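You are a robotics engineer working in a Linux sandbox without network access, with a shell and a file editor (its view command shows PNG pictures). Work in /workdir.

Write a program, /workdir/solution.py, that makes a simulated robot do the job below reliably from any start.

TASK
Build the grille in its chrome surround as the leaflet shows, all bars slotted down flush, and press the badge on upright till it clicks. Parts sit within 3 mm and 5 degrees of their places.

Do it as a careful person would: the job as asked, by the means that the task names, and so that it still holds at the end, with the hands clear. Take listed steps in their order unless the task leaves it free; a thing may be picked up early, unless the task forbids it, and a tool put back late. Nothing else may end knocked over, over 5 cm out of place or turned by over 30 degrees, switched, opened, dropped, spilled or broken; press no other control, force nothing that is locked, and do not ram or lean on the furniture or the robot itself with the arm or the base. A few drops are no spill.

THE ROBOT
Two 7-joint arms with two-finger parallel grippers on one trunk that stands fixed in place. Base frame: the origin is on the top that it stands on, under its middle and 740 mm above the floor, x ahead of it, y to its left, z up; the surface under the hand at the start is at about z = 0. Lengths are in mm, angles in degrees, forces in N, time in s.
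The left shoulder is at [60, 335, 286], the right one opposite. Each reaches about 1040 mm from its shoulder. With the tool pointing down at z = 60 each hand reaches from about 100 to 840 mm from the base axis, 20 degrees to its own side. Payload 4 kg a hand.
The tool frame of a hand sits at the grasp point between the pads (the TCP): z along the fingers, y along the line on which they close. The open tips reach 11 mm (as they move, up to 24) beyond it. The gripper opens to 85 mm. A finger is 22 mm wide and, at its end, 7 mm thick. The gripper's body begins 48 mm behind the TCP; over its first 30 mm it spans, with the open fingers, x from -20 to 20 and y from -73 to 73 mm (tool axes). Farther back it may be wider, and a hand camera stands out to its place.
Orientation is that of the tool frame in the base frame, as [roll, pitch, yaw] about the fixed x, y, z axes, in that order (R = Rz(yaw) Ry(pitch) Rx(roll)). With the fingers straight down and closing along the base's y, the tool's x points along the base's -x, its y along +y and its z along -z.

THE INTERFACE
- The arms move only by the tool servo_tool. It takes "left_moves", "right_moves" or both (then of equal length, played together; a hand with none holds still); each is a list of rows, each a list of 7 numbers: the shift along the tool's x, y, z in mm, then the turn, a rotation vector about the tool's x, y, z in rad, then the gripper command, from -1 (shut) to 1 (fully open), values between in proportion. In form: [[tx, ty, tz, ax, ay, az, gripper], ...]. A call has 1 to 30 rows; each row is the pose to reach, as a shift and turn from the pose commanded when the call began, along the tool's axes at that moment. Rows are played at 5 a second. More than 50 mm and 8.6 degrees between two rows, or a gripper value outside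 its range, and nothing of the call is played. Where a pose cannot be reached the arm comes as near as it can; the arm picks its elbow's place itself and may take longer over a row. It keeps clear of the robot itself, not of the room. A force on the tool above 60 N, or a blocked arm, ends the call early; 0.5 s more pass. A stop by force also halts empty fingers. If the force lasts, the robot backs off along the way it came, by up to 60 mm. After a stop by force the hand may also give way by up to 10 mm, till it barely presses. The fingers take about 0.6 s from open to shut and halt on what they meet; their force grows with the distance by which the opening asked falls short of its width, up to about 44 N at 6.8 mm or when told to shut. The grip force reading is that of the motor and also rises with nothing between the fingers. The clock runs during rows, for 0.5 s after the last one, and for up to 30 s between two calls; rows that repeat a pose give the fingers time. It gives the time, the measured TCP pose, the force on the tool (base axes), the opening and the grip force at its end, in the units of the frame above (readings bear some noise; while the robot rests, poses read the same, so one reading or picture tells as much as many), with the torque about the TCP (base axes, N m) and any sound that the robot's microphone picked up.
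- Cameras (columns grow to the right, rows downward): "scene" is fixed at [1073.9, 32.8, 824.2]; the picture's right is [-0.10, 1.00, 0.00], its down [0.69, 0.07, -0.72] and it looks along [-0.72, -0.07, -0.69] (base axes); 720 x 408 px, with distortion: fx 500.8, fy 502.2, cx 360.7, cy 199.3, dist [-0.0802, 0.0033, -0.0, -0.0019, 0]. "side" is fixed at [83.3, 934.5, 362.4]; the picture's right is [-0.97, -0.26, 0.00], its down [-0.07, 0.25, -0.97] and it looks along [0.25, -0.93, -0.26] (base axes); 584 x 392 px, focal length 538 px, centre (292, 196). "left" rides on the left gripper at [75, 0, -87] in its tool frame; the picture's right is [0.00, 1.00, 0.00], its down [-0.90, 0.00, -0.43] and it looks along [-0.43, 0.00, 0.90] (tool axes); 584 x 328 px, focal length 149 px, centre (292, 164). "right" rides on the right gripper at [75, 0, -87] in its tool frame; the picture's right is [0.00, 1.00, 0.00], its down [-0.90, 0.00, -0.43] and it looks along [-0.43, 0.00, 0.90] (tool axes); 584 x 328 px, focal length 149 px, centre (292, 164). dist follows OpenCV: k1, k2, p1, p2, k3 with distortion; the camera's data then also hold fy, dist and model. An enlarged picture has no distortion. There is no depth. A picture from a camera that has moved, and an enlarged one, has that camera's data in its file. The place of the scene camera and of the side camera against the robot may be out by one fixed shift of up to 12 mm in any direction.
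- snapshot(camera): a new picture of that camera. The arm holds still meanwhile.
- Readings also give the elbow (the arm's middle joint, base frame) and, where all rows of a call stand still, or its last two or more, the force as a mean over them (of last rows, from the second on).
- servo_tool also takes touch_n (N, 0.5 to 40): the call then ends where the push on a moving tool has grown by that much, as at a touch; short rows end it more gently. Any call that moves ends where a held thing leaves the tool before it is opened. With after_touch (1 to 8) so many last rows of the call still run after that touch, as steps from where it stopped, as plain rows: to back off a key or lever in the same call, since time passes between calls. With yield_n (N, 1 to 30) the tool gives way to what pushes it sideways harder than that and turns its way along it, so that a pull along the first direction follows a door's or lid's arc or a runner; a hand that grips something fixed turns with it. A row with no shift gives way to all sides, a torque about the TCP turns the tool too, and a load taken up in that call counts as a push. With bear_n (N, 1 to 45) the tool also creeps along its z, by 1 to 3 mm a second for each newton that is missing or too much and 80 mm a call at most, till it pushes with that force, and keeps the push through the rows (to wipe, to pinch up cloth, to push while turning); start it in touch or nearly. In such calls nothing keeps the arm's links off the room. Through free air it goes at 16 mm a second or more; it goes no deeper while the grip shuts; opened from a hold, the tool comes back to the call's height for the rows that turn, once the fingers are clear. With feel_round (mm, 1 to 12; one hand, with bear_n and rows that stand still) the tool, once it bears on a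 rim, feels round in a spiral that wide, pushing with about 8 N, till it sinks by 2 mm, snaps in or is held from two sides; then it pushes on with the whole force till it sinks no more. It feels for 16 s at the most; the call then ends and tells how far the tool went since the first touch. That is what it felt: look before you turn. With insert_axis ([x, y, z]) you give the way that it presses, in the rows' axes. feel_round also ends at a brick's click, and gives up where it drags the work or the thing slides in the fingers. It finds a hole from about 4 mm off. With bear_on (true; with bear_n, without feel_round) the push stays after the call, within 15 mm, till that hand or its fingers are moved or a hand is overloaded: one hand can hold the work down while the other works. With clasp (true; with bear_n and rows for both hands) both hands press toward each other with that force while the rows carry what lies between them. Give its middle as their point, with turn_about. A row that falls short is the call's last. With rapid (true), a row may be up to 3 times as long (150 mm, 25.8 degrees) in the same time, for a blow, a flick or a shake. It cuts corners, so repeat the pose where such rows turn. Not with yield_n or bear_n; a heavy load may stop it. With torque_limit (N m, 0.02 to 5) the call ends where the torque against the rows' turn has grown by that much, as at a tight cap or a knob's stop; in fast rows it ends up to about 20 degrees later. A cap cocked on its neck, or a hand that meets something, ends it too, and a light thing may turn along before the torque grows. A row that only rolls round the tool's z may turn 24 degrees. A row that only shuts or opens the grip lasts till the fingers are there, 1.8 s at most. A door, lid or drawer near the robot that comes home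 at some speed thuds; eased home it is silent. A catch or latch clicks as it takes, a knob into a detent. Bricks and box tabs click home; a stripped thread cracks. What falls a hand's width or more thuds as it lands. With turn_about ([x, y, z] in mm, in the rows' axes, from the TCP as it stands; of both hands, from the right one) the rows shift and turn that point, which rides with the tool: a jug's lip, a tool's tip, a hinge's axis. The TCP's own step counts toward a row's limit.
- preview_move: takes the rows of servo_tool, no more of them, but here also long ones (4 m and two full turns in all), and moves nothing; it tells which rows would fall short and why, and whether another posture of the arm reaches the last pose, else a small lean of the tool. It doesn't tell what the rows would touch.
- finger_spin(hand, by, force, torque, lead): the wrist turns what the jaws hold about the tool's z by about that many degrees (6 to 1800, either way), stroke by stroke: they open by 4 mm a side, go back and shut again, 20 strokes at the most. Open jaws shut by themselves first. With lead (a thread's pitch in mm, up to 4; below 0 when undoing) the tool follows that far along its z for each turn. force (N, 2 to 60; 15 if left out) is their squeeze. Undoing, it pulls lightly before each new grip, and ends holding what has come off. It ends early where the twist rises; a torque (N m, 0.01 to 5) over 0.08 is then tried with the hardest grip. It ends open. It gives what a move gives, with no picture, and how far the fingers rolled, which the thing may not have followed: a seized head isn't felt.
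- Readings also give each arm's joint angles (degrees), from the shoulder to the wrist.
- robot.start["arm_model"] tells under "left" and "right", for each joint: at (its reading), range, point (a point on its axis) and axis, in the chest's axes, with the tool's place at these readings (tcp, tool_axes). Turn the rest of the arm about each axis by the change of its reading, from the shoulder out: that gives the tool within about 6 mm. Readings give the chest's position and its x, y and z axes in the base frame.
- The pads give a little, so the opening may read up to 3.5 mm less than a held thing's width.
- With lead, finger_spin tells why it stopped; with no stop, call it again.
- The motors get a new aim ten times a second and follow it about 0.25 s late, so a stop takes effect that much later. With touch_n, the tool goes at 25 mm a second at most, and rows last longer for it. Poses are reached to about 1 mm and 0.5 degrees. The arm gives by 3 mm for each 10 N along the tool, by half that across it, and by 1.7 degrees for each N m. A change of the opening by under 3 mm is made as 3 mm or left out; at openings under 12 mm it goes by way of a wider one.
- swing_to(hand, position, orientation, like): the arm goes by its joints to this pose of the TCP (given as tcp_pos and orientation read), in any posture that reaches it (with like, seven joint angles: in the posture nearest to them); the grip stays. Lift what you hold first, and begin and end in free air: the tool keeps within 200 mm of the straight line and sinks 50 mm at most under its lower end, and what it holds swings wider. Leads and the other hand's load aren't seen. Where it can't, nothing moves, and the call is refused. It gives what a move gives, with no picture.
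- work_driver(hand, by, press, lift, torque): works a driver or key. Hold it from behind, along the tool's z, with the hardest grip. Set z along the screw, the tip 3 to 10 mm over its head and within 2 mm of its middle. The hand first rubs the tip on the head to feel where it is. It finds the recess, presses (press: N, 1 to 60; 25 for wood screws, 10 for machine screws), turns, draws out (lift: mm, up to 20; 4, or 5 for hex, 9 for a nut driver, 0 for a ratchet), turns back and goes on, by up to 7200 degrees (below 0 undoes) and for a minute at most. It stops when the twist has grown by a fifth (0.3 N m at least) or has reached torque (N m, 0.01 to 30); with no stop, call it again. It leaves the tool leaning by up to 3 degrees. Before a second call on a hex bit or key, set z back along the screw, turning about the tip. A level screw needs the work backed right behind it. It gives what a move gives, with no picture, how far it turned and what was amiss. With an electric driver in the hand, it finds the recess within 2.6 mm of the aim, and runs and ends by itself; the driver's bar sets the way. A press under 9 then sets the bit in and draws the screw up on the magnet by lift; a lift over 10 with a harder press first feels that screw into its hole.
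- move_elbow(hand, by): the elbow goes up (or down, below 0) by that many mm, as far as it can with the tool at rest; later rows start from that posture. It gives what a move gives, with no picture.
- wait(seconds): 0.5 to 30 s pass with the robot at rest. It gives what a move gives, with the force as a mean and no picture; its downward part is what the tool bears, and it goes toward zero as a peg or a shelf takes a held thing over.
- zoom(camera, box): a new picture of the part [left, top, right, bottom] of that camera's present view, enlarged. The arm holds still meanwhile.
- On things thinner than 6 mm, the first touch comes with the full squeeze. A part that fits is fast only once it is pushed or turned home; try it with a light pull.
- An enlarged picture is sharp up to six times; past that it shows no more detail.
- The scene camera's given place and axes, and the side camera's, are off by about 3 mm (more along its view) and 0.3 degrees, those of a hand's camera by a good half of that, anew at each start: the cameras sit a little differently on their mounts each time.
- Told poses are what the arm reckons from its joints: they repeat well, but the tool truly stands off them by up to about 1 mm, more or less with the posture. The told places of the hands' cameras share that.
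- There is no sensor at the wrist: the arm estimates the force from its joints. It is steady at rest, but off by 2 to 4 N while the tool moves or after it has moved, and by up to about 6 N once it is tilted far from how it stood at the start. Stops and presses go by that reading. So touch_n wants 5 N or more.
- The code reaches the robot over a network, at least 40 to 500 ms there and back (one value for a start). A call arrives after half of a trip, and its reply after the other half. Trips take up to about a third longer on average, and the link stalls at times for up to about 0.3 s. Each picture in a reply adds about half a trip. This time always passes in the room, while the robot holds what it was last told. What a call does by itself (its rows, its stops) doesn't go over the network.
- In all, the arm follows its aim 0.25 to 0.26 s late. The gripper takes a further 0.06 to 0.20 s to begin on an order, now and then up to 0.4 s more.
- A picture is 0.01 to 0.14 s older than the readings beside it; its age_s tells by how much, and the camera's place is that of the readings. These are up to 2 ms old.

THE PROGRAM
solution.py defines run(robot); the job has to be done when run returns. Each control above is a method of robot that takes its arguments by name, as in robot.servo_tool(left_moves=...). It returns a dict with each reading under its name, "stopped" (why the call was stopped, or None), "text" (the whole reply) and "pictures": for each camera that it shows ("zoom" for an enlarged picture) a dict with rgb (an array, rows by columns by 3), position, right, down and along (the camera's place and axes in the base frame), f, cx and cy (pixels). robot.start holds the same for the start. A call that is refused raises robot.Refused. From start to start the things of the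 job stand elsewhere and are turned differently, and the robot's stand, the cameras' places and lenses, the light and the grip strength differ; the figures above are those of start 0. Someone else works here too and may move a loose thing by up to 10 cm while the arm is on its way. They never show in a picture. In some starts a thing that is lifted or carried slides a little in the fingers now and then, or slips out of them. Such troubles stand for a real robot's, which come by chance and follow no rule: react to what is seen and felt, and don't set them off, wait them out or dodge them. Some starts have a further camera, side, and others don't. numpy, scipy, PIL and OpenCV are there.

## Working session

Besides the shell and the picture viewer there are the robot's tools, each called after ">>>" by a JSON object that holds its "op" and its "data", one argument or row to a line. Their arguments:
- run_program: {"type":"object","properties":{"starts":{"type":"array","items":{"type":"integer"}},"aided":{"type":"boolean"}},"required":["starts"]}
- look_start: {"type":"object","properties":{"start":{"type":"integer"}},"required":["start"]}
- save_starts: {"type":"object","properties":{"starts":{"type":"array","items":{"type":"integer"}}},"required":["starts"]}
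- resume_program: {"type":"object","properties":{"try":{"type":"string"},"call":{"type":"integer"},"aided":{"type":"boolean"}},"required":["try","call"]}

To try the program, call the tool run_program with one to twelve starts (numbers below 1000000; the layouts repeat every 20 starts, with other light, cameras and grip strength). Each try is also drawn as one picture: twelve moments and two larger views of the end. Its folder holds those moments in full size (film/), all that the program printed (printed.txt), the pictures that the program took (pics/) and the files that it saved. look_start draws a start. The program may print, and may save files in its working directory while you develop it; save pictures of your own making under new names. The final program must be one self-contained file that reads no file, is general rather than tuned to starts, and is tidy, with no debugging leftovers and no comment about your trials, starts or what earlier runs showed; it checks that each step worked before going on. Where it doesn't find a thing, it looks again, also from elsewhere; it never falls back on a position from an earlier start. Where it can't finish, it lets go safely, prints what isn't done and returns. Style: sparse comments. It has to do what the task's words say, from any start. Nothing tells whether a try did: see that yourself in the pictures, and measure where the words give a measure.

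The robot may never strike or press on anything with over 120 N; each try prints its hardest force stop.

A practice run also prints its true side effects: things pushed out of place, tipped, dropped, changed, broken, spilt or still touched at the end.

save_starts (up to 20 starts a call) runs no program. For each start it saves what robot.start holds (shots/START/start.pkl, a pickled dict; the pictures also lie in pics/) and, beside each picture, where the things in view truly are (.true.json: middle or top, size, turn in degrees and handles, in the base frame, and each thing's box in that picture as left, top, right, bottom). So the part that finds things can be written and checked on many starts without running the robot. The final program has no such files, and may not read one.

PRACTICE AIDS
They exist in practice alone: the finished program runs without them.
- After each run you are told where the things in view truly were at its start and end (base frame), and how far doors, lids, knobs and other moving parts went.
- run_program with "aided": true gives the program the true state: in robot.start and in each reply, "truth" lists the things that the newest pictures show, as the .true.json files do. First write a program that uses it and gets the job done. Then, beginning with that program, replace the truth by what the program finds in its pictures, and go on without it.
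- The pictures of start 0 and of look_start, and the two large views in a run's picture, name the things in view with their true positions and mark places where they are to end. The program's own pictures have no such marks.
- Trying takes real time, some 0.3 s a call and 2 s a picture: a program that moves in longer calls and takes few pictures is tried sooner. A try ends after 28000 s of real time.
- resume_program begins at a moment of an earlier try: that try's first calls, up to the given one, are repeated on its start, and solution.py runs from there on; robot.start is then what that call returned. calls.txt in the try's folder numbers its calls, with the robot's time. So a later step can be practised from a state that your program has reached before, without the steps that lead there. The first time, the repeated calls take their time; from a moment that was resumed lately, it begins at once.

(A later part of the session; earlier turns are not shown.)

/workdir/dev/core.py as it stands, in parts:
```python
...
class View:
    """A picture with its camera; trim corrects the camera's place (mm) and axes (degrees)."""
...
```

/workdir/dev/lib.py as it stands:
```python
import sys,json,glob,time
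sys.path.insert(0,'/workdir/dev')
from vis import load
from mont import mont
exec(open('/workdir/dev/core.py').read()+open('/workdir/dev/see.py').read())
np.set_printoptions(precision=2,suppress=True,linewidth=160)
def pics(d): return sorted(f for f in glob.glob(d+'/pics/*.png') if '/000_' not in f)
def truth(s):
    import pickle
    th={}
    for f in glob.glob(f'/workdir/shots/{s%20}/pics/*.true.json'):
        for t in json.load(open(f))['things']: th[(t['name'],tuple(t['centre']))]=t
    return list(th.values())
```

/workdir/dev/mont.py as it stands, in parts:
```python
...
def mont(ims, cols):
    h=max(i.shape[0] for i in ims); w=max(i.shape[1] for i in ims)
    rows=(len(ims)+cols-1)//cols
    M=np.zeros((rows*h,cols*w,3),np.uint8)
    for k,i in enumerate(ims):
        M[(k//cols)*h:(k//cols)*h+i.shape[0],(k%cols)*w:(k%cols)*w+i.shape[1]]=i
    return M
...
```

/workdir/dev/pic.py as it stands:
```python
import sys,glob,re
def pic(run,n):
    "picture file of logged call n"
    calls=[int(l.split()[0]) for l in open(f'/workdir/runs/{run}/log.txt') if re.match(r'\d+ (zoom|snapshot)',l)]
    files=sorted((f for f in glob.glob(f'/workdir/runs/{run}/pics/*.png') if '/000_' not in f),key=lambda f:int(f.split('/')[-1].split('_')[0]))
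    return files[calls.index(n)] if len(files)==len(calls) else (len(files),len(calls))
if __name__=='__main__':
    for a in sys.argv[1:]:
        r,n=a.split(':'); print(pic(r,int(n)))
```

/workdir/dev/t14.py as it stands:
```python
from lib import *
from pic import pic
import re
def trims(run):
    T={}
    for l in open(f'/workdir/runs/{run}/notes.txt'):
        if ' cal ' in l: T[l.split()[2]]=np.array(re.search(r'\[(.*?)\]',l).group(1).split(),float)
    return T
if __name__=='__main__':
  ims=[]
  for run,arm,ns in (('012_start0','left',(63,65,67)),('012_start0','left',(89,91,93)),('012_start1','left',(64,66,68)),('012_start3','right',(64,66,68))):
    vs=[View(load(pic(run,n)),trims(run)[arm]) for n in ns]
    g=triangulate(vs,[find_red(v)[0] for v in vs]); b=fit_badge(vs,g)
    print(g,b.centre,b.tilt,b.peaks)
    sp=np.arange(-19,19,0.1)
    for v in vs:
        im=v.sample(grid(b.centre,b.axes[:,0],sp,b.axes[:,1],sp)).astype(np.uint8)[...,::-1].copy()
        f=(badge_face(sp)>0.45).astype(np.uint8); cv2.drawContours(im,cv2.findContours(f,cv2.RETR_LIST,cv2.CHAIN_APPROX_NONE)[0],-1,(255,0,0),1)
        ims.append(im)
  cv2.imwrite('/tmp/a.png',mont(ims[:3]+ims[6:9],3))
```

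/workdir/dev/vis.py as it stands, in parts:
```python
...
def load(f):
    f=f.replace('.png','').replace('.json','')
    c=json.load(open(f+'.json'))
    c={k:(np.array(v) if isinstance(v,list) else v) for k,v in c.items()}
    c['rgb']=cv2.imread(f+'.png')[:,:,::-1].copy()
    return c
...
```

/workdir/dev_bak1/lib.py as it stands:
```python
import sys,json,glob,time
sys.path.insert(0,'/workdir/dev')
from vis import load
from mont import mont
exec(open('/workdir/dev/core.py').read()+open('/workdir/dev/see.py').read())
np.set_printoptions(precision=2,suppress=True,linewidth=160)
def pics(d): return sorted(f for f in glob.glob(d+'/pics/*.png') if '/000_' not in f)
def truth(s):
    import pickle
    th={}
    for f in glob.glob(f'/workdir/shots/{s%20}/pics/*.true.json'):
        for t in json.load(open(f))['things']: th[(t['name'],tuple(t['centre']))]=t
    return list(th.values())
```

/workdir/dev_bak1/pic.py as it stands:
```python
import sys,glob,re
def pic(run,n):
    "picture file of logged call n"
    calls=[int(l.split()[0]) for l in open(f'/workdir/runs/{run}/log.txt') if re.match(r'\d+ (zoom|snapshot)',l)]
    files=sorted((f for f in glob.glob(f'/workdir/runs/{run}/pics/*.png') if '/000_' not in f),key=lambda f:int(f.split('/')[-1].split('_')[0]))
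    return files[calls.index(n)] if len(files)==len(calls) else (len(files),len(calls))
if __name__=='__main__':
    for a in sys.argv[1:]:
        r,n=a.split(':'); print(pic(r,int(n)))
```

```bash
                    pixel = find_screw(view, screw)
                    if pixel is not None:
                        sightings.append((view.picture, index, pixel))
        if len(sightings) < 6:
            raise Trouble("the board's screws were not found")
        arm.trim, self.boards[arm], error = calibrate(sightings, board)
        self.board = self.boards[arm]
        note("cal", arm.name, len(sightings), arm.trim, self.board.centre, round(self.board.yaw, 2), round(error, 2))

    def survey(self, arm):
        """List the bars that stand in racks on this arm's side."""
        sightings = []
        for x in (300, 550):
            view = self.overview(arm, x, self.board.centre[1] + 350 * arm.side)
            sightings += [(bar, whole) for bar, whole in find_bars(view)
                          if not self.board.covers(bar.top, 5) and not self.hidden(view, bar.top)]
        found = [bar for bar in merge_bars(sightings) if self.nearer_arm(bar.top) is arm]
        self.bars = found + [bar for bar in self.bars if self.nearer_arm(bar.top) is not arm]
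        note("survey", arm.name, [(b.kind(), round(b.length), b.top[:2].round().tolist()) for b in found])

    def clutter(self, view, near):
        """Points on the tops of the things round a place."""
        plan = Plan(view, 12.0, near, 260, 2.0)
        x, y, _ = np.moveaxis(self.board.local(plan.points), -1, 0)
        ring = (np.hypot(x / OVAL[0], y / OVAL[1]) > 1) & (np.hypot(x / (OVAL[0] + 12), y / (OVAL[1] + 12)) < 1)
        socket = (np.abs(x - SOCKET[0]) < 13) & (np.abs(y) < 17)
        wood = ndimage.binary_opening(wood_mask(plan) & ~red_mask(plan), np.ones((3, 3)))
        tops = np.select([socket, ring, self.board.covers(plan.points), self.board.covers(plan.points, 4), wood],
                         [SOCKET[2], 42.0, SCREW_TOP, 0.0, COMB_TOP], 0.0)
        lines = [np.linspace(*bar.ends(), bar.kind() // 2) + d * heading(bar.yaw + 90)
                 for bar in self.bars + self.seated for d in (-1.5, 1.5)]
        return np.vstack([np.column_stack([plan.points[tops > 0][:, :2], tops[tops > 0]])] + lines + self.snags)

    def bare_spots(self, arm, near, length, room):
        """Places (centre, yaw) with this much bare bench round a line of that length, the nearest first."""
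        for aside in (0, 170, -170):
            plan, free = bare_bench(self.overview(arm, max(near[0] - 55, 280), near[1] + aside * arm.side))
            for bar in self.bars:
                s, t, _ = np.moveaxis(np.abs((plan.points - bar.top) @ turn(Z, bar.yaw)), -1, 0)
                free[(s < bar.length / 2 + room) & (t < room)] = 0
            free[self.board.covers(plan.points, room) | (plan.points[..., 0] < 150)] = 0
            centres, spots = plan.points[::5, ::5][free[::5, ::5] > room], []
            for yaw in range(0, 180, 15) if length else [0]:
                lines = centres[:, None] + np.linspace(-0.5, 0.5, 21)[:, None] * length * heading(yaw)
                index = ((lines - plan.point(0, 0))[..., 1::-1] / plan.pitch).transpose(2, 0, 1)
                clear = ndimage.map_coordinates(free, index, order=0).min(1, initial=np.inf) > room
                spots += [(centre, yaw) for centre in centres[clear]]
            spots = [spot for spot in spots if self.roomy(arm, spot[0] + 40 * Z, self.facing(arm, *spot)[1] @ DOWN, 40)]
            if spots:
                return sorted(spots, key=lambda spot: np.linalg.norm(spot[0] - near))
        raise Trouble("no room was found on the bench")

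    def facing(self, arm, centre, yaw):
        """Centre and axes of a standing bar, the way round that suits the arm."""
        return centre, turn(Z, min((yaw, yaw + 180), key=lambda a: abs(arm.twist(centre, attitude(a)))))

    def set_down(self, hold, poses, load):
        """Stand the held thing on the bench at the first of these poses that the hand reaches, and let go."""
        arm, tried = hold.arm, []
        for centre, axes in poses:
            p, R = hold.tool(centre, axes)
            if all(np.linalg.norm(centre - other) > 60 for other in tried) and self.roomy(arm, p, R, 30):
                tried.append(centre)
                self.carry(hold, centre + 65 * Z, axes, load)
                arm.go(p + 30 * Z, R, step=10)
                touched = arm.feel(p + 8 * Z, step=5) or arm.feel(p - 12 * Z, step=1.5, force=8)
                note("set down", touched, centre, arm.p - p, arm.force)
                if touched and arm.p[2] < p[2] + 6:
                    arm.open(arm.held + 14)
                    arm.go(arm.aim - 45 * R[:, 2], step=10)
                    return centre, axes
                arm.go(p + 65 * Z, R, step=10)
        raise Trouble("no place was found to set a part down")

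    def reach_for(self, hold, p, R, slack, beyond=0.0):
        """Bring the open fingers to a pose, or a little beyond it by feel; False if they meet something before."""
        arm = hold.arm
        arm.open(hold.opening)
        self.travel(arm, p - 45 * R[:, 2], R)
        arm.go(p - 30 * R[:, 2], R, step=10)
        if not arm.feel(p - 4 * R[:, 2], step=4):
            arm.feel(p + beyond * R[:, 2], step=1.2, force=7)
        note("reach", (arm.p - p) @ R)
        if (p - arm.p) @ R[:, 2] < slack:
            return True
        self.snags.append(arm.p + np.array([[0, d * (hold.opening / 2 + 5), tip(hold.opening)] for d in (-1, 1)]) @ R.T)
        self.back_off(arm)
        return False

    def back_off(self, arm, opening=None):
        if opening:
            arm.open(opening)
        arm.go(arm.aim - 50 * arm.R[:, 2], step=12)

    def drag(self, arm, tips, R, shift):
        """Press the shut fingertips lightly on a thing and draw it along."""
        p = tips - TIP * R[:, 2]
        arm.open(0.0)
        self.travel(arm, p + 45 * Z, R)
        arm.go(p + 25 * Z, R, step=10)
        if arm.feel(p + 5 * Z, step=4) or arm.feel(p - 8 * Z, step=1.2, force=7):
            arm.move(arm.aim - 2.5 * Z, step=1, free=False)
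            arm.move(arm.aim + shift, step=3, touch_n=20, free=False)
        note("drag", tips, shift, arm.p - p, arm.force)
        self.back_off(arm)


class Strays:
    """Gets a bar that has fallen standing on the bench again."""

    def __init__(self, bench):
        self.bench = bench

    def sightings(self, view, length, near):
        """Guesses (bar, standing) in a view, the likeliest first."""
        bench = self.bench
        guesses = [(score, bar, False) for score, bar in find_lying(view, length) if score > 0.6]
        for bar, whole in find_bars(view):
            if whole and abs(bar.length / length - 1) < 0.13 and not any(bar.is_at(other) for other in bench.seated):
                known = any(bar.is_at(other) for other in bench.bars)
                guesses.append((0.3 if known else 0.9 - abs(bar.length / length - 1), bar, True))
        guesses.sort(key=lambda guess: np.linalg.norm((guess[1].top - near)[:2]) / 1000 - guess[0])
        return [guess[1:] for guess in guesses if not bench.hidden(view, guess[1].top)]

    def measure(self, guess, length, standing):
        bench, across = self.bench, heading(guess.yaw + 90)
        arm = bench.nearer_arm(guess.top)
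        points = np.vstack([guess.ends(30) + d * 45 * across for d in (-1, 1)])
        above = at_height(guess.top - 45 * X, 230 if length < 200 else 300)
        views = [bench.close_view(arm, above + d * 110 * across, points) for d in (-1, 1, 0)][::-1]
        stray = fit_stray(views, guess, length, standing)
        note("stray", standing, stray.centre, round(bearing(stray.axes[:, 0])), stray.axes[2], np.array(stray.quality), true_bars(arm.robot, length))
        return (stray, views[0]) if min(stray.quality) > 0.2 and np.mean(stray.quality) > 0.62 else None

    def find(self, length, near):
        bench = self.bench
        stations = [near - 20 * X] + [bench.board.point(x, y, 0) for y in (0, -350, 350) for x in (-30, 200)]
        for station in stations:
            view = bench.overview(bench.nearer_arm(station), max(station[0], 280), station[1])
            for guess, standing in self.sightings(view, length, near)[:3]:
                found = self.measure(guess, length, standing)
                if found:
                    return found
        raise Trouble(f"a {length} mm bar was not found")

    def partner(self, hold, length):
        """The other hand's hold for taking over a bar that is held across its width."""
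        along = hold.place[0] + TIP * hold.axes[0, 2]
        options = [along + d * (52 + max(0, -100 * d * hold.axes[0, 2])) for d in (-1, 1)]
        along = min(options, key=abs)
        return face_hold(self.bench.other(hold.arm), along=along, depth=16.0) if abs(along) < length / 2 - 6 else None

    def best_hold(self, stray, clutter, pitches=(0, -6, 6, -12, 12, -18, 18)):
        """The hold with the most merit, and the room that it leaves."""
        bench, best = self.bench, (-np.inf, None, -np.inf)
        clutter = clutter[np.abs((clutter - stray.centre) @ np.cross(Z, stray.axes[:, 0])) < 50]
        for along, pitch, flip, arm in product(np.linspace(-1, 1, 21) * (stray.length / 2 - 8), pitches, (0, 180), bench.arms):
            if stray.standing:
                holds = [face_hold(arm, pitch, along, depth, flip, opening) for depth, opening in ((14, 16), (8, 12))]
            else:
                holds = [edge_hold(arm, stray, pitch, along, flip)]
            for rank, hold in enumerate(holds):
                p, R = hold.tool(stray.centre, stray.axes)
                merit = -abs(along) / 25 - abs(pitch) / 2 - 3 * rank - abs(arm.twist(p, R)) / 60 - (arm is not bench.nearer_arm(p))
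                if merit + 18 > best[0] and (stray.standing or self.partner(hold, stray.length)) and bench.roomy(arm, p, R):
                    room = finger_room(p, R, hold.opening, clutter)
                    merit += 3 * min(room, 6) - 30 * (room < 0.5)
                    best = max(best, (merit, hold, room), key=lambda option: option[0])
        return best

    def free(self, stray, clutter):
        """Draw a hemmed-in bar toward where it can be held."""
        along, across = (heading(bearing(stray.axes[:, 0]) + d) for d in (0, 90))
        upper = stray.axes[:, 2] * BAR_HEIGHT / 2 if stray.standing else BAR_THICKNESS / 2 * Z
        lying = stray if not stray.standing else Stray(stray.centre - 0.87 * upper, stray.axes @ turn(X, 90), stray.length)
        shifts = [a * along + b * across for a in (0, -25, 25, -50, 50) for b in (0, -7, 7, -14, 14, -28, 28)][1:]
        options = []
        for shift in shifts:
            s, t, z = ((clutter - lying.centre - shift) @ np.column_stack([along, across, Z])).T
            rise = z - s * stray.axes[2, 0]
            overlap = np.count_nonzero((np.abs(s) < stray.length / 2) & (np.abs(t) < 10) & (rise > 3))
            merit = self.best_hold(Stray(lying.centre + shift, lying.axes, stray.length), clutter, (0, -12, 12))[0]
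            options.append((merit - overlap - np.linalg.norm(shift) / 15, shift))
        shift = max(options, key=lambda option: option[0])[1]
        contacts = []
        for s, t, pitch, yaw, arm in product(np.linspace(-0.4, 0.4, 9) * stray.length, (0, -8, 8), (0, -10, 10, -20, 20), (0, 180), self.bench.arms):
            tips, R = stray.centre + upper + s * stray.axes[:, 0] + t * across * (not stray.standing), attitude(bearing(along) + yaw, pitch)
            if self.bench.roomy(arm, tips - TIP * R[:, 2], R):
                room = min(finger_room(tips + d * shift - TIP * R[:, 2], R, 0, clutter) for d in (0, 1))
                contacts.append((3 * min(room, 3) - abs(s) / 10 - abs(t) / 4 - abs(pitch) / 4 - abs(arm.twist(tips, R)) / 60, arm, tips, R))
        if not contacts:
            raise Trouble("a bar lies out of reach")
        self.bench.drag(*max(contacts, key=lambda option: option[0])[1:], shift)

    def hand_over(self, hold, length):
        """Both hands lean toward each other, so that the second one gets the bar by its faces."""
        bench, giver, taken = self.bench, hold.arm, self.partner(hold, length)
        taker, load, options = taken.arm, outline(length), []
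        for x, z, yaw, flip in product((300, 340, 380, 420, 460), (130, 190), (0, -15, 15), (0, 180)):
            axes = turn(Z, yaw) @ turn(X, 45 * giver.side) @ turn(Z, flip)
            centre = np.array([x, 0.0, z]) - hold.place[0] / 2 * axes[:, 0]
            second = Hold(taker, taken.place, attitude(180 - flip), taken.opening)
            poses = [h.tool(centre, axes) for h in (hold, second)]
            if poses[0][1][2, 2] < 0 and all(bench.roomy(arm, *pose) for arm, pose in zip((giver, taker), poses)):
                room = bench.clearance(centre, axes, load)
                options.append((min(room, 50) - abs(x - 380) / 10 - z / 10 - abs(yaw) / 2, centre, axes, second))
        if not options:
            raise Trouble("the hands cannot meet")
        _, centre, axes, second = max(options, key=lambda option: option[0])
        bench.carry(hold, centre, axes, load)
        p, R = second.tool(*hold.thing())
        taker.open(second.opening)
        bench.working.append(taker)
        taker.go(p - 110 * R[:, 2], R)
        taker.go(p - 35 * R[:, 2], R, step=15)
        blocked = taker.feel(p, step=4)
        note("meet", centre, blocked, (taker.p - p) @ R, taker.joints.round(), giver.joints.round())
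        if blocked or not taker.grasp(BAR_THICKNESS):
            bench.back_off(taker, second.opening)
            bench.park(taker)
            raise Trouble("a bar was not taken over")
        bench.back_off(giver, 38)
        bench.park(giver)
        return second

    def stand(self, hold, length, spots):
        poses = ((centre + BAR_HEIGHT / 2 * Z, turn(Z, yaw + d)) for centre, yaw in spots for d in (0, 180))
        poses = (pose for pose in poses if abs(hold.arm.twist(*hold.tool(*pose))) < 110)
        centre, axes = self.bench.set_down(hold, poses, outline(length))
        self.bench.bars.append(Bar(centre + BAR_HEIGHT / 2 * Z, bearing(axes[:, 0]), length))

    def room_for(self, arm, length):
        return self.bench.bare_spots(arm, self.bench.board.point(60, 300 * arm.side, 0), length, 36)

    def recover(self, length, near):
        bench = self.bench
        for _ in range(8):
            stray, view = self.find(length, near)
            near, top = stray.centre, stray.centre + BAR_HEIGHT / 2 * stray.axes[:, 2]
            height = min((BAR_HEIGHT, RACK_TOP, COMB_TOP + BAR_HEIGHT), key=lambda z: abs(z + 1 - top[2]))
            bar = Bar(at_height(top, height), bearing(stray.axes[:, 0]), length)
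            bench.bars = [other for other in bench.bars if not (stray.standing and bar.is_at(other))]
            clutter = bench.clutter(view, near)
            level = stray.standing and abs(stray.axes[2, 0]) * length < 4 and abs(height + 1 - top[2]) < 3.5
            if level and finger_room(*face_hold(None).tool(bar.centre(), turn(Z, bar.yaw)), 22, clutter) > 2:
                bench.bars.append(bar)
                return
            _, hold, room = self.best_hold(stray, clutter)
            note("odd hold", hold and (hold.arm.name, hold.place, hold.axes[0].round(2)), room)
            try:
                if room < 0.5:
                    self.free(stray, clutter)
                    continue
                arm = hold.arm
                spots = self.room_for(arm if stray.standing else bench.other(arm), length)
                bench.ease(arm)
                p, R = hold.tool(stray.centre, stray.axes)
                if not bench.reach_for(hold, p, R, slack=3.0, beyond=0.0 if stray.standing else 4.0):
                    continue
                if not arm.grasp(BAR_THICKNESS if stray.standing else BAR_HEIGHT):
                    bench.back_off(arm, hold.opening)
                    continue
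                if not stray.standing and (arm.p - p) @ R[:, 2] > 3:
                    hold.place = hold.place + 2.5 * hold.axes[:, 2]
                arm.go(arm.aim + (100 - stray.centre[2]) * Z, step=10)
                self.stand(hold if stray.standing else self.hand_over(hold, length), length, spots)
                return
            except Trouble as trouble:
                print("Trouble:", trouble)
                near = bench.working[0].p if bench.working else near
                bench.let_go()
        raise Trouble(f"a fallen {length} mm bar could not be stood up")


class Grille:
    """Takes the bars to their places."""

    def __init__(self, bench):
        self.bench, self.strays, self.misses = bench, Strays(bench), []

    def seat(self, arm, place):
        _, x, y, yaw = place
        board = self.bench.boards[arm]
        return self.bench.facing(arm, board.point(x, y, FLOOR + BAR_HEIGHT / 2), board.yaw + yaw)

    def choose(self, place):
        """A loose bar for this place and a hold that reaches both."""
        bench = self.bench
        bars = [bar for bar in bench.bars if abs(bar.length - place[0]) < 7 or bar.kind() == place[0]]
        bars.sort(key=lambda bar: (sum(np.linalg.norm(bar.top - top) < 10 for top in self.misses), bar.kind() != place[0],
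                                   bar.top[2] == RACK_TOP, bar.top[0] * np.sign(place[2] + 0.5)))
        for bar in bars:
            arms = sorted(bench.arms, key=lambda arm: arm is not bench.nearer_arm(bar.top))
            for hold in [face_hold(arm, -pitch) for arm in arms for pitch in range(0, 22, 3)]:
                poses = bench.facing(hold.arm, bar.centre(), bar.yaw), self.seat(hold.arm, place)
                if all(hold.arm.reaches(*hold.tool(centre + dz * Z, axes)) for centre, axes in poses for dz in (0, 80)):
                    return bar, hold
        return None, None

    def inspect(self, arm, bar):
        """Measure a loose bar from straight above."""
        axes, long = self.bench.facing(arm, bar.top, bar.yaw)[1], bar.length > 200
        p = at_height(bar.top - axes[:, 0] * (15 if long else -45), 250 if long else 200)
        while not (arm.reaches(p, axes @ DOWN) and self.bench.clearance(p, axes @ DOWN) > 20) and p[2] < HIGH:
            p = p + [8, 0, 8]
        self.bench.travel(arm, p, axes @ DOWN)
        ends, along = bar.ends(20), heading(bar.yaw)
        views = [arm.look([end, end - d * 100 * along]) for end, d in zip(ends, (-1, 1))] if long else [arm.look(ends)]
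        return measure_bar(views, bar)

    def pick(self, hold, bar):
        arm = hold.arm
        centre, axes = self.bench.facing(arm, bar.centre(), bar.yaw)
        p, R = hold.tool(centre, axes)
        arm.open(hold.opening)
        self.bench.travel(arm, p + 45 * Z, R)
        stretch = np.array([0.0, min(bar.length / 2 - 5, 110)])
        view = arm.look(bar.top + np.outer(stretch + [-10, 15], axes[:, 0]))
        miss = off_line(view, bar.top, axes[:, 0], *stretch)
        note("hover", round(miss, 2))
        if miss > 1.5:
            return False
        arm.go(p + 24 * Z, R, step=10)
        if arm.feel(p, step=5) or not arm.grasp(BAR_THICKNESS):
            self.bench.back_off(arm, hold.opening)
            return False
        arm.go(p + (CARRY - centre[2]) * Z, R, step=10)
        return True

    def fetch(self, place):
        """Lift a bar of the place's length; None if no such bar stands ready."""
        bench = self.bench
        for attempt in range(4):
            guess, hold = self.choose(place)
            if guess is None:
                if attempt:
                    break
                for arm in sorted(bench.arms, key=lambda arm: arm not in bench.working):
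                    bench.survey(arm)
                continue
            bench.bars.remove(guess)
            bench.ease(hold.arm)
            bar = self.inspect(hold.arm, guess)
            note("bar", place, hold.arm.name, hold.place.round(), bar and (bar.top, round(bar.yaw, 2), round(bar.length, 2)))
            sound = bar is not None and abs(bar.length - bar.kind()) < 2.5
            if sound and bar.kind() != place[0]:
                bench.bars.append(bar)
            elif sound and self.pick(hold, bar):
                return hold
            else:
                self.misses.append(guess.top)
                if guess.top[2] != RACK_TOP:
                    break
                bench.survey(bench.nearer_arm(guess.top))
        return None

    def insert(self, hold, place):
        """Slot the held bar down; if it will not go, stand it on the bench to be taken anew."""
        arm = hold.arm
        centre, axes = self.seat(arm, place)
        p, R = hold.tool(centre, axes)
        self.bench.carry(hold, at_height(centre, CARRY), axes, outline(place[0]))
        for along, across in ((0, 0), (1.5, 0), (-1.5, 0), (0, 1.5), (0, -1.5)):
            aim = p + axes @ [along, across, 0]
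            arm.go(aim + 31 * Z, R, step=5)
            if not arm.move(aim + 26 * Z, R, step=2, touch_n=12):
                arm.feel(aim - 5 * Z, force=12)
            if arm.p[2] > p[2] + 5:
                arm.feel(at_height(arm.aim, p[2] - 5), force=16)
            note("    ", (arm.p - p) @ axes)
            if arm.p[2] < p[2] + 5:
                arm.open(15)
                arm.go(at_height(arm.aim, 115), R, step=15)
                return True
            arm.go(at_height(arm.aim, p[2] + 31), R, step=5)
        arm.go(at_height(arm.aim, 150), R, step=15)
        self.strays.stand(hold, place[0], self.strays.room_for(arm, place[0]))
        return False

    def sits(self, place):
        """Seen at a slant, does the top of a bar run where it has to?"""
        bench = self.bench
        arm = bench.working[0] if bench.working else bench.right
        centre, axes = self.seat(arm, place)
        bar = Bar(centre + BAR_HEIGHT / 2 * Z, bearing(axes[:, 0]), place[0])
        for side in (1, -1):
            offset = [-60 - 110 * side, 0, 150] if place[3] else [-50, 110 * side * arm.side, 110]
            view = bench.close_view(arm, bar.top + offset, bar.ends(10))
            miss = off_line(view, bar.top, axes[:, 0], 12 - bar.length / 2, bar.length / 2 - 12)
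            note("sits", round(miss, 2))
            if miss < 1.6:
                bench.seated.append(bar)
                return True
        return False

    def fit(self, place):
        bench = self.bench
        for _ in range(6):
            bench.snags = []
            try:
                hold = self.fetch(place)
                if hold and not self.insert(hold, place):
                    continue
            except Trouble as trouble:
                print("Trouble:", trouble)
                bench.let_go()
            near = bench.working[0].p if bench.working else bench.board.centre
            if bench.board.covers(near, 40) and self.sits(place):
                return
            self.strays.recover(place[0], near)
        raise Trouble(f"a {place[0]} mm bar would not go in")


class Emblem:
    """Finds the badge, levels it if it lies tipped, and presses it on."""
    STUD = np.array([[0, 0, -Badge.HEIGHT]])

    def __init__(self, bench):
        self.bench = bench

    def measure(self, arm, spot):
        views = [self.bench.close_view(arm, spot + offset, spot + 45 * CORNERS)
                 for offset in ([-110, -80, 115], [-110, 80, 115], [-75, 0, 115])][::-1]
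        spots = [find_red(view, spot[2])[:1] for view in views]
        views, spots = [view for view, found in zip(views, spots) if found], sum(spots, [])
        badge = fit_badge(views, triangulate(views, spots)) if len(views) > 1 else None
        note("badge", badge and (badge.centre, round(badge.tilt, 1), round(badge.peaks, 1), round(bearing(badge.normal)), round(float(badge.error), 2)), true_badge(arm.robot))
        return badge and (arm, badge.at_rest(views[0]), views[0])

    def find(self, near):
        bench = self.bench
        stations = [bench.board.point(x, y, 0) for x in (110, -60) for y in (-1, -280, 280)]
        for station in (stations if near is None else [near - 55 * X] + stations) * 2:
            view = bench.overview(bench.nearer_arm(station), max(station[0], 280), station[1])
            for spot in find_red(view):
                found = not bench.hidden(view, spot) and self.measure(bench.nearer_arm(spot), spot)
                if found:
                    return found
        raise Trouble("the badge was not found")

    def socket(self, arm):
        """Face centre and axes of the badge when it is on."""
        board = self.bench.boards[arm]
        return board.point(*SOCKET) + Badge.THICKNESS * Z, turn(Z, board.yaw)

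    def best_hold(self, arm, badge, clutter):
        """The best hold on the rim, and whether the badge can go straight on with it."""
        bench, hinge, options = self.bench, unit(np.cross(Z, badge.normal)), []
        if badge.tilt < 12:
            leans = [(attitude(yaw), 0.0) for yaw in range(0, 360, 10)]
        else:
            leans = [(turn(hinge, share * badge.tilt) @ attitude(bearing(hinge) + side), (1 - share) * badge.tilt)
                     for side in (-90, 90) for share in (1.0, 0.75, 0.5, 0.25)]
        for (R, skew), depth in product(leans, (12.5, 10.0, 7.5)):
            p = badge.centre - 7.5 * badge.normal + R[:, 2] * (depth - 7.5 - tip(2 * Badge.RADIUS))
            room = finger_room(p, R, 45, clutter)
            if room > 0 and bench.roomy(arm, p, R):
                hold = Hold(arm, (p - badge.centre) @ badge.axes, badge.axes.T @ R, 45.0)
                final = hold.tool(*self.socket(arm))
                direct = bool(skew < 1 and depth > 9 and bench.roomy(arm, *final))
                strain = max(abs(arm.twist(*pose)) for pose in ((p, R), final)[:1 + direct])
                options.append((3 * min(room, 5) + 6 * direct + depth - abs(skew - 15) / 5 - strain / 50, hold, direct))
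        return max(options, key=lambda option: option[0])[1:] if options else (None, False)

    def free(self, arm, badge, clutter):
        """Draw a hemmed-in badge away from its neighbours."""
        shift = max((25 * heading(yaw) for yaw in range(0, 360, 15)),
                    key=lambda d: np.linalg.norm((clutter - badge.centre - d)[:, :2], axis=1).min())
        self.bench.drag(arm, badge.centre, AHEAD, shift)

    def in_hand(self, hold):
        """The hold as the hand's camera sees it."""
        centre, axes = hold.thing()
        badge = fit_badge([hold.arm.look(centre + 25 * CORNERS)], centre, [axes[:, 2]])
        note("held", badge and ((badge.centre - centre) @ hold.arm.R, np.degrees(Rotation.from_matrix(badge.axes @ axes.T).as_rotvec()) @ hold.arm.R, round(float(badge.error), 2)))
        return hold.as_seen(badge.centre, badge.axes) if badge else hold

    def level(self, hold, spots):
        axes = hold.thing()[1]
        axes = Rotation.align_vectors([Z], [axes[:, 2]])[0].as_matrix() @ axes
        poses = ((centre + Badge.HEIGHT * Z, turn(Z, yaw) @ axes) for centre, _ in spots for yaw in (0, 45, -45, 90, -90, 180))
        return self.bench.set_down(hold, poses, self.STUD)[0]

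    def insert(self, hold):
        """Set the stud into the socket and press until it clicks."""
        arm = hold.arm
        centre, axes = self.socket(arm)
        self.bench.carry(hold, centre + 30 * Z, axes, self.STUD)
        for _ in range(3):
            p, R = self.in_hand(hold).tool(centre, axes)
            arm.go(p + 16 * Z, R, step=5)
            if arm.feel(p + 3 * Z, step=1, force=7) and arm.p[2] > p[2] + 5:
                arm.bear(10, feel_round=4)
            note("stud", arm.p - p)
            if arm.p[2] < p[2] + 5:
                for force in (15, 27, 40):
                    if "snap" not in arm.heard:
                        arm.feel(at_height(arm.aim, p[2] - 22), step=1.2, force=force)
                        note("press", force, arm.p - p, arm.heard)
                return self.bench.back_off(arm, 50)
            arm.go(p + 30 * Z, R, step=5)
        raise Trouble("the badge's stud did not find the socket")

    def thumb(self, arm):
        """Press on the face with the shut fingertips."""
        p = self.socket(arm)[0] + TIP * Z
        arm.open(0.0)
        self.bench.travel(arm, p + 30 * Z)
        arm.feel(p - 8 * Z, step=1.5)
        arm.bear(45)
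        note("thumb", arm.p - p, arm.force, arm.heard)
        arm.move(p + 50 * Z, step=5)

    def fit(self):
        bench, near = self.bench, None
        for arm in bench.arms:
            arm.heard = ""
        for _ in range(10):
            arm, badge, view = self.find(near)
            near, (centre, axes) = badge.centre, self.socket(arm)
            clicked = any("snap" in arm.heard for arm in bench.arms)
            seated = np.linalg.norm(near - centre) < 4 and badge.tilt < 5 and abs(wrap(badge.peaks - bearing(axes[:, 0]))) < 4
            if clicked and np.linalg.norm(near - centre) < 4:
                if seated:
                    return
                raise Trouble("the badge has clicked on askew")
            try:
                if seated:
                    self.thumb(arm)
                    continue
                clutter = bench.clutter(view, near)
                hold, direct = self.best_hold(arm, badge, clutter)
                note("hold", hold and (arm.name, hold.place, round(yaw_of(badge.axes @ hold.axes)), direct))
                if hold is None:
                    self.free(arm, badge, clutter)
                    continue
                spots = [] if direct else bench.bare_spots(arm, at_height(near, 0), 0, 50)
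                bench.ease(arm)
                if not bench.reach_for(hold, *hold.tool(badge.centre, badge.axes), slack=3.0):
                    continue
                if not arm.grasp(2 * Badge.RADIUS):
                    bench.back_off(arm, hold.opening)
                    continue
                arm.go(arm.aim + (95 - near[2]) * Z, step=10)
                if direct:
                    self.insert(hold)
                    near = centre
                else:
                    near = self.level(self.in_hand(hold), spots)
            except Trouble as trouble:
                print("Trouble:", trouble)
                near = arm.p
                bench.let_go()
        raise Trouble("the badge would not go on")


def run(robot):
    bench = Bench(robot)
    try:
        bench.locate()
        for arm in (bench.right, bench.left):
            bench.calibrate(arm)
            bench.survey(arm)
        grille = Grille(bench)
        for place in PLACES:
            grille.fit(place)
        Emblem(bench).fit()
        print("Done: all bars are down and the badge has clicked on.")
    except (Trouble, robot.Refused) as trouble:
        print(f"Not done: {trouble}; {len(bench.seated)} of {len(PLACES)} bars are in and the badge is not on.")
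        bench.let_go()
    for arm in bench.working:
        arm.move(at_height(arm.aim, max(arm.aim[2], HIGH)))
E
python3 - <<'E'
s=open('/workdir/dev/core.py').read()
s=s.replace("import cv2\n","from itertools import product\n\nimport cv2\n",1)
open('/workdir/dev/core.py','w').write(s)
s=open('/workdir/dev/see.py').read()
s=s.replace("BAR_HEIGHT = 24.0\n","BAR_HEIGHT = 24.0\nBAR_THICKNESS = 3.0\n")
s=s.replace("        self.misses = 0\n","")
s=s.replace('''        return self.top + np.outer([-1, 1], heading(self.yaw)) * (self.length / 2 + extra)
''','''        return self.top + np.outer([-1, 1], heading(self.yaw)) * (self.length / 2 + extra)

    def is_at(self, other):
        s, t, _ = np.abs((self.ends() - other.top) @ turn(Z, other.yaw)).T
        return t.max() < 5 and np.abs(s - other.length / 2).max() < 12
''')
s=s.replace('''def find_end(view''','''def off_line(view, origin, along, first, last):
    """How far a bar's top lies beside a stretch of a line, at the worse end; infinite if it is not seen there."""
    points = trace_top(view, origin, along, first, last, reach=4.0)
    line = fit_line(points, along)
    if line is None or len(points) < 0.4 * (last - first) / 3:
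        return np.inf
    return max(abs(np.cross(origin + s * along - line[0], line[1])[2]) for s in (first, last))


def find_end(view''')
s=s.replace('''    width = 3.0 if standing else BAR_HEIGHT''','''    width = BAR_THICKNESS if standing else BAR_HEIGHT''')
s=s.replace('''    (centre,), (axes,) = pose = poses(best[:1])
''','''    (centre,), (axes,) = pose = poses(best[:1])
    if abs(best[0, 3]) < 2.5:
        axes = turn(axes[:, 0], angle_about(axes[:, 0], axes[:, 2], Z)) @ axes
''').replace("        stray.dips = dips\n","")
open('/workdir/dev/see.py','w').write(s)
E
cd /workdir; cat > dev/e6.py <<'E'

def run(robot):
    B = Bench(robot); B.locate()
    for A in (B.right, B.left): B.calibrate(A); B.survey(A)
    G = Grille(B)
    rng = np.random.default_rng(int(abs(B.left.trim[0]) * 1e6))
    carry = B.carry; armed = [False]
    def dropping(hold, centre, axes, load):
        if not armed[0]: return carry(hold, centre, axes, load)
        armed[0] = False; A = hold.arm; path = []
        A.go = lambda p, R, step: path.append((p, R))
        carry(hold, centre, axes, load); del A.go
        d = np.linalg.norm(path[0][0] - A.aim); n = int(rng.integers(1, 11))
        sh = np.minimum(np.cumsum(np.r_[0.3, 0.7, np.ones(12)])[:n + 3] * min(22, d / 8) / d, 1)
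        P, Q = A.course((A.aim, A.aim_axes), path[0], sh)
        g = 2 * (A.held + 12) / 85 - 1
        rows = np.column_stack([(P - A.aim) @ A.aim_axes, Rotation.from_matrix(A.aim_axes.T @ Q).as_rotvec(), np.where(np.arange(len(P)) < n - 1, -1, g)])
        A.read(robot.servo_tool(**{A.name + '_moves': rows.tolist()})); A.aim, A.aim_axes, A.opening, A.held = A.p, A.R, A.held + 12, 0
        note('DROPPED', n); raise Slipped('injected')
    B.carry = dropping
    first = rng.integers(EVERY)
    try:
        for k, place in enumerate(PLACES[:COUNT]):
            armed[0] = k % EVERY == first
            G.fit(place)
        if BADGE:
            armed[0] = BADGE > 1
            Emblem(B).fit()
        print('ALL DONE')
    except Trouble as t: print('FAILED', t)
E
echo 'EVERY, COUNT, BADGE = 2, 6, 0' > dev/cfg.py; sh dev/build.sh "dev/cfg.py dev/e6.py"; cat > dev/n.sh <<'E'
cd /workdir; r=$1; shift; for s in "$@"; do echo "== $s"; grep -v -E "${X:-cal |survey|leaflet}" runs/${r}_start$s/notes.txt | sed 's/array//g; s/np.float64//g; s/  */ /g; s/\.0\b//g' | cut -c1-${W:-190}; done
E
```

```text
(no output)
```

>>> {"op": "run_program", "data": {
  "starts": [4,14],
  "aided": true
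}}

```text
start 4: the program ran to its end; ended at 914 s after 392 calls; force stops 0; side effects: none; picture: runs/015_start4/film.png
truly, at the start (base frame, mm): long grille bar middle [368.0, -329.0, 20.0], turned 22.0 degrees; long grille bar middle [380.0, -360.0, 20.0], turned 22.0 degrees; long grille bar middle [392.0, -390.0, 20.0], turned 22.0 degrees; long grille bar middle [405.0, -421.0, 20.0], turned 22.0 degrees; grille cross bar middle [227.0, 392.0, 20.0], turned 27.0 degrees; grille cross bar middle [242.0, 363.0, 20.0], turned 27.0 degrees; grille cross bar middle [257.0, 334.0, 20.0], turned 27.0 degrees; grille cross bar middle [272.0, 304.0, 20.0], turned 27.0 degrees; grille cross bar middle [505.0, 407.0, 20.0], turned -29.0 degrees; grille cross bar middle [489.0, 378.0, 20.0], turned -29.0 degrees; grille cross bar middle [472.0, 349.0, 20.0], turned -29.0 degrees; grille cross bar middle [456.0, 321.0, 20.0], turned -29.0 degrees; grille badge middle [474.0, -114.0, 10.0], turned 48.0 degrees; drilled block middle [506.0, -134.0, 9.0], turned -96.0 degrees; grille leaflet middle [655.0, -19.0, 133.0], turned -88.0 degrees; slotted block middle [386.0, -375.0, 9.0], turned 22.0 degrees
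truly, at the end (base frame, mm): long grille bar middle [281.0, 0.0, 28.0], turned 90.0 degrees; long grille bar middle [317.0, 0.0, 28.0], turned 90.0 degrees; long grille bar middle [389.0, 0.0, 28.0], turned 90.0 degrees; long grille bar middle [353.0, 0.0, 28.0], turned -90.0 degrees; grille cross bar middle [227.0, 392.0, 20.0], turned 27.0 degrees; grille cross bar middle [242.0, 363.0, 20.0], turned 27.0 degrees; grille cross bar middle [335.0, 22.0, 28.0], turned 0.0 degrees; grille cross bar middle [272.0, 304.0, 20.0], turned 27.0 degrees; grille cross bar middle [505.0, 407.0, 20.0], turned -29.0 degrees; grille cross bar middle [336.0, -21.0, 28.0], turned -180.0 degrees; grille cross bar middle [473.0, 350.0, 20.0], turned -29.0 degrees; grille cross bar middle [456.0, 321.0, 20.0], turned -29.0 degrees; grille badge middle [474.0, -114.0, 10.0], turned 48.0 degrees; slotted block middle [249.0, 348.0, 9.0], turned 27.0 degrees; drilled block middle [506.0, -134.0, 9.0], turned -96.0 degrees; slotted block middle [481.0, 364.0, 9.0], turned -29.0 degrees
Trouble: injected
Trouble: injected
Trouble: injected
ALL DONE

start 14: the program ran to its end; ended at 612 s after 330 calls; force stops 0; side effects: none; picture: runs/015_start14/film.png
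truly, at the start (base frame, mm): long grille bar middle [324.0, -342.0, 20.0], turned 8.0 degrees; long grille bar middle [328.0, -375.0, 20.0], turned 8.0 degrees; long grille bar middle [333.0, -408.0, 20.0], turned 8.0 degrees; long grille bar middle [337.0, -440.0, 20.0], turned 8.0 degrees; grille cross bar middle [232.0, 361.0, 20.0], turned 1.0 degrees; grille cross bar middle [232.0, 328.0, 20.0], turned 1.0 degrees; grille cross bar middle [232.0, 295.0, 20.0], turned 1.0 degrees; grille cross bar middle [233.0, 262.0, 20.0], turned 1.0 degrees; grille cross bar middle [446.0, 406.0, 20.0], turned 29.0 degrees; grille cross bar middle [462.0, 377.0, 20.0], turned 29.0 degrees; grille cross bar middle [478.0, 349.0, 20.0], turned 29.0 degrees; grille cross bar middle [494.0, 320.0, 20.0], turned 29.0 degrees; grille badge middle [510.0, 143.0, 11.0], turned -153.0 degrees; drilled block middle [505.0, -170.0, 9.0], turned -90.0 degrees; grille leaflet middle [654.0, 0.0, 133.0], turned -90.0 degrees; slotted block middle [470.0, 363.0, 9.0], turned 29.0 degrees
truly, at the end (base frame, mm): long grille bar middle [281.0, 0.0, 28.0], turned -90.0 degrees; long grille bar middle [317.0, -1.0, 28.0], turned -90.0 degrees; long grille bar middle [389.0, 0.0, 28.0], turned 90.0 degrees; long grille bar middle [353.0, 0.0, 28.0], turned 90.0 degrees; grille cross bar middle [232.0, 361.0, 20.0], turned 1.0 degrees; grille cross bar middle [232.0, 328.0, 20.0], turned 1.0 degrees; grille cross bar middle [237.0, 284.0, 30.0], turned 1.0 degrees; grille cross bar middle [233.0, 262.0, 20.0], turned 1.0 degrees; grille cross bar middle [446.0, 406.0, 20.0], turned 29.0 degrees; grille cross bar middle [462.0, 377.0, 20.0], turned 29.0 degrees; grille cross bar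 middle [478.0, 349.0, 20.0], turned 29.0 degrees; grille cross bar middle [494.0, 320.0, 20.0], turned 29.0 degrees; grille badge middle [510.0, 143.0, 11.0], turned -153.0 degrees; drilled block middle [505.0, -170.0, 9.0], turned -90.0 degrees; grille leaflet middle [654.0, 0.0, 133.0], turned -90.0 degrees; slotted block middle [331.0, -391.0, 9.0], turned 8.0 degrees
Trouble: injected
Trouble: injected
Trouble: a part slipped out of the fingers
Trouble: injected
FAILED the left hand did not get through (the arm fell short)
```

```bash
cd /workdir; sh dev/n.sh 015 4 14
```

```text
== 4
#62 bar (386, -18, 0, 90) right [ 0. 0. 18.] (([ 379.89, -359.6 , 32. ]), 22.26, (387.83))
#66 hover 0.24
#74 [-0. -0.08 2. ]
#80 sits inf
#84 sits 0.85
#88 bar (386, 18, 0, 90) right [ 0. 0. 18.] (([ 405.17, -420.55, 32. ]), 22.26, (387.29))
#92 hover 0.3
#97 DROPPED 5
#108 stray False [ 369.82 -365.23 20.25] 25 [-0. -1. -0.] [0.59 0.79 0.91 0.92] [([317, 0, 28], 90, 0), ([369, -366, 20], 25, 90)]
#108 odd hold ('right', ([182.49, -23.52, 0. ]), ([ 0.99, -0. , 0.1 ])) 15.692662144440977
#124 reach [0.11 0.59 3.62]
#131 meet [328.62 0. 130. ] False [-0.04 0.47 -0.08] [ -6. 38. -28. 113. -57. 32. 35.] [-12. 44. -39. 108. -43. 23. 23.]
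#140 set down True [174.48 -2.13 12. ] [ 0.22 -0.36 0.8 ] [-0.1 -0.3 0.3]
#149 bar (386, 18, 0, 90) right [ 0. 0. 18.] (([175.34, -2.49, 24. ]), 89.74, (388.17))
#153 hover 0.32
#161 [ 0.11 -0.08 -0.4 ]
#166 sits inf
#168 sits 1.21
#172 bar (286, -54, 0, 90) right [ 0. 0. 18.] (([ 367.35, -328.54, 32. ]), 22.37, (287.36))
#176 hover 0.36
#184 [-0.32 -0.38 0.6 ]
#190 sits 0.68
#195 bar (286, 54, 0, 90) right [ 0. 0. 18.] (([ 392.18, -389.53, 32. ]), 22.57, (287.42))
#199 hover 0.26
#204 DROPPED 2
#215 stray True [ 390.39 -378.07 31.25] 25 [ 0. -0. 1.] [0.77 0.9 0.89 0.86] [([281, 0, 28], 90, 0), ([390, -378, 30], 25, 0)]
#219 bar (286, 54, 0, 90) right [ 0. 0. 18.] (([ 389.83, -378.14, 42. ]), 24.78, (287.5))
#223 hover 0.32
#231 [-0.38 -0.08 -0.6 ]
#236 sits inf
#238 sits 1.12
#244 bar (157, 0, 22, 0) left [-5. 0. 20.] (([257.43, 333.41, 32. ]), 26.7, (158.24))
#249 hover 0.21
#258 [-0.56 0.38 6.74]
#263 [ 1.04 -0.02 6.84]
#268 [-0.47 0.48 6.84]
#273 [0.73 1.68 5.64]
#278 [-0.06 -1.02 17.04]
#287 set down True [384.88 447.97 12. ] [0.49 0.01 5.54] [ 0. -0.1 -0.6]
#292 bar (157, 0, 22, 0) left [ 0. 0. 18.] (([386.44, 448.17, 24. ]), 45.05, (158.11))
#296 hover 0.25
#304 [-0.05 -0.21 0.1 ]
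#309 sits 0.92
#312 bar (157, 0, -22, 0) left [ 0. 0. 18.] (([489.08, 378.12, 32. ]), -29.31, (158.17))
#316 hover 0.1
#321 DROPPED 5
#325 sits inf
#327 sits inf
#337 stray False [452.63 284. 3.08] -15 [-0.01 1. 0. ] [0.89 0.94 0.84 0.94] [([335, 22, 28], 0, 0), ([452, 284, 2], -15, 90)]
#337 odd hold ('left', ([-70.5, 22.5, 0. ]), ([ 1., -0., 0.])) 9.826897703248704
#350 reach [0.25 0.04 2.83]
#357 meet [415.25 0. 130. ] False [-0.2 0.48 0.27] [ -4. 34. -27. 123. -70. 30. 46.] [-23. 44. -61. 131. -46. 5. 23.]
#367 set down True [ 526.66 -310.14 12. ] [ 1.05 -0.09 0. ] [ 0.1 0.2 -0.3]
#373 bar (157, 0, -22, 0) right [ 0. 0. 18.] (([ 528.42, -310.86, 24. ]), -74.97, (158.23))
#377 hover 0.43
#385 [ 0.58 -0.2 0.8 ]
#390 sits 1.87
#392 sits 0.18
== 14
#63 bar (386, -18, 0, 90) right [ 0. 0. 18.] (([ 328.05, -374.86, 32. ]), 7.88, (387.41))
#67 hover 0.17
#72 DROPPED 3
#83 stray False [ 316.93 -305.97 3.87] 15 [ 0.01 -1. -0. ] [0.5 0.77 0.9 0.88] [([317, -306, 2], 15, 90), ([337, -440, 20], 8, 0)]
#83 odd hold ('right', ([111. , -22.5, 0. ]), ([ 1., -0., 0.])) 7.201441898568206
#99 reach [0.58 0.08 3.98]
#106 meet [324.5 0. 130. ] False [ 0.2 -0.05 -0.12] [ -3. 34. -26. 125. -74. 30. 51.] [-16. 43. -45. 116. -40. 21. 20.]
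#116 set down True [177.86 18.96 12. ] [ 0.34 -0.86 0.4 ] [-1.4 -1.6 0.1]
#122 bar (386, -18, 0, 90) left [ 0. 0. 18.] (([178.01, 18.84, 24. ]), 89.94, (387.67))
#126 hover 0.26
#134 [-0.25 0.31 0.3 ]
#140 sits inf
#144 sits 0.8
#151 bar (386, 18, 0, 90) right [ 0. 0. 18.] (([ 337.03, -440.24, 32. ]), 7.9, (387.88))
#155 hover 0.03
#163 [-0.22 0.18 -0.3 ]
#168 sits inf
#170 sits 1.31
#174 bar (286, -54, 0, 90) right [ 0. 0. 18.] (([ 323.47, -341.66, 32. ]), 7.9, (287.1))
#178 hover 0.11
#183 DROPPED 10
#188 sits inf
#192 sits inf
#202 stray False [ 291.13 -149.28 45.17] 53 [-0.04 -1. 0. ] [0.84 0.79 0.85 0.91] [([290, -151, 44], 53, 89), ([333, -408, 20], 8, 0)]
#202 odd hold ('right', ([ 0. , -22.5, 0. ]), ([ 1., -0., 0.])) 15.534110730023713
#215 reach [-0.32 0.13 1.57]
#229 stray False [352.21 24.5 46.16] 3 [-0.02 -1. 0. ] [0.85 0.87 0.88 0.91] [([350, 25, 44], 3, 90), ([333, -408, 20], 8, 0)]
#229 odd hold ('left', ([ 0. , -22.5, 0. ]), ([ 1., -0., 0.])) 20
#240 reach [ 0.21 -0.37 4.05]
#248 meet [380. 0. 130.] False [0. 0.3 0.41] [-14. 41. -40. 116. -50. 24. 29.] [-22. 46. -58. 125. 153. -10. 7.]
#258 set down True [ 393.73 -272.2 12. ] [ 0.27 -0.2 -0.3 ] [-0.8 -2.9 1.1]
#264 bar (286, -54, 0, 90) right [ 0. 0. 18.] (([ 394.69, -272.48, 24. ]), -0.05, (287.14))
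#268 hover 0.3
#276 [-0.46 -0.12 0.4 ]
#282 sits 0.42
#287 bar (286, 54, 0, 90) right [ 0. 0. 18.] (([ 332.72, -407.45, 32. ]), 7.92, (287.13))
#291 hover 0.05
#299 [-0.2 0.28 -0.2 ]
#304 sits inf
#306 sits 0.96
#313 bar (157, 0, 22, 0) left [-6. 0. 20.] (([232.59, 295.68, 32. ]), 0.61, (158.01))
#318 hover 0.2
#323 DROPPED 2
#327 sits inf
```

```bash
cd /workdir; grep -E "^(21[3-9]|220|32[3-9]|33[0-9]) " runs/015_start14/log.txt | cut -c1-200 | sed 's/\.[0-9]\b//g'; cd dev; cat > t19.py <<'E'
from t14 import *
ims=[]
for run,arm,n in (('015_start4','right',80),('015_start4','right',84),('015_start4','right',236),('015_start4','right',238),('015_start4','right',390),('015_start4','right',392)):
    v=View(load(pic(run,n)),trims(run)[arm]); ims.append(v.rgb[::-1,::-1,::-1].copy())
cv2.imwrite('/tmp/a.png',mont(ims,2))
E
python3 t19.py
```

```text
213 servo 381 r p[292, -147, 98] o[-180, 2, 53] F[-1, 0, 0] w30 g0 j[16, 24, -29, 128, 21, 34, -8]   
214 servo 383 r p[292, -148, 71] o[-180, 2, 53] F[-0, 0, 1] w30 g0 j[19, 28, -25, 130, 25, 29, -12] {'touch_n': 10}  
215 servo 385 r p[291, -149, 66] o[-180, 2, 53] F[-1, -1, 1] w30 g0 j[20, 28, -24, 131, 26, 28, -12] {'touch_n': 7} stopped in row 7 (right hand): the force on the tool changed
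216 servo 386 r p[292, -148, 66] o[-180, 2, 53] F[-0, -0, 0] w24 g48 j[20, 28, -25, 130, 26, 28, -12]   
217 servo 389 r p[292, -148, 121] o[-180, 2, 53] F[-2, 0, 0] w24 g49 j[13, 21, -32, 127, 18, 39, -4]   
218 servo 392 r p[374, -24, 144] o[-138, -0, 3] F[-1, -0, 4] w0 g39 j[-21, 42, -54, 124, -27, 16, 8]  stopped in row 12 (right hand): the held thing left the tool; the commande
219 servo 394 r p[374, -25, 324] o[-137, -0, 3] F[1, -1, -0] w0 g39 j[-31, 17, -60, 108, -32, 51, -4]   
220 servo 396 r p[354, -24, 325] o[179, 0, -0] F[-1, 0, 1] w0 g38 j[16, 21, -43, 83, 14, 82, -60]   
323 servo 604 l p[269, 212, 87] o[-179, 15, 0] F[-0, -0, 0] w14 g0 j[-110, -73, -78, 128, 123, -96, -121]   
324 servo 605 l p[269, 213, 115] o[180, 15, 0] F[0, -0, -1] w14 g0 j[-109, -70, -76, 126, 127, -98, -122]   
325 servo 607 l p[269, 213, 149] o[180, 14, 0] F[0, 0, -1] w14 g0 j[-108, -67, -71, 124, 132, -100, -123]   
326 servo 609 l p[286, 131, 150] o[-180, 0, 0] F[-0, -0, -0] w14 g0 j[-90, -70, -65, 124, 121, -98, -140]   
327 zoom left
328 servo 612 l p[286, -53, 150] o[179, 0, 0] F[-0, -1, 1] w14 g0 j[-84, -84, -61, 99, 101, -118, -173]   
```

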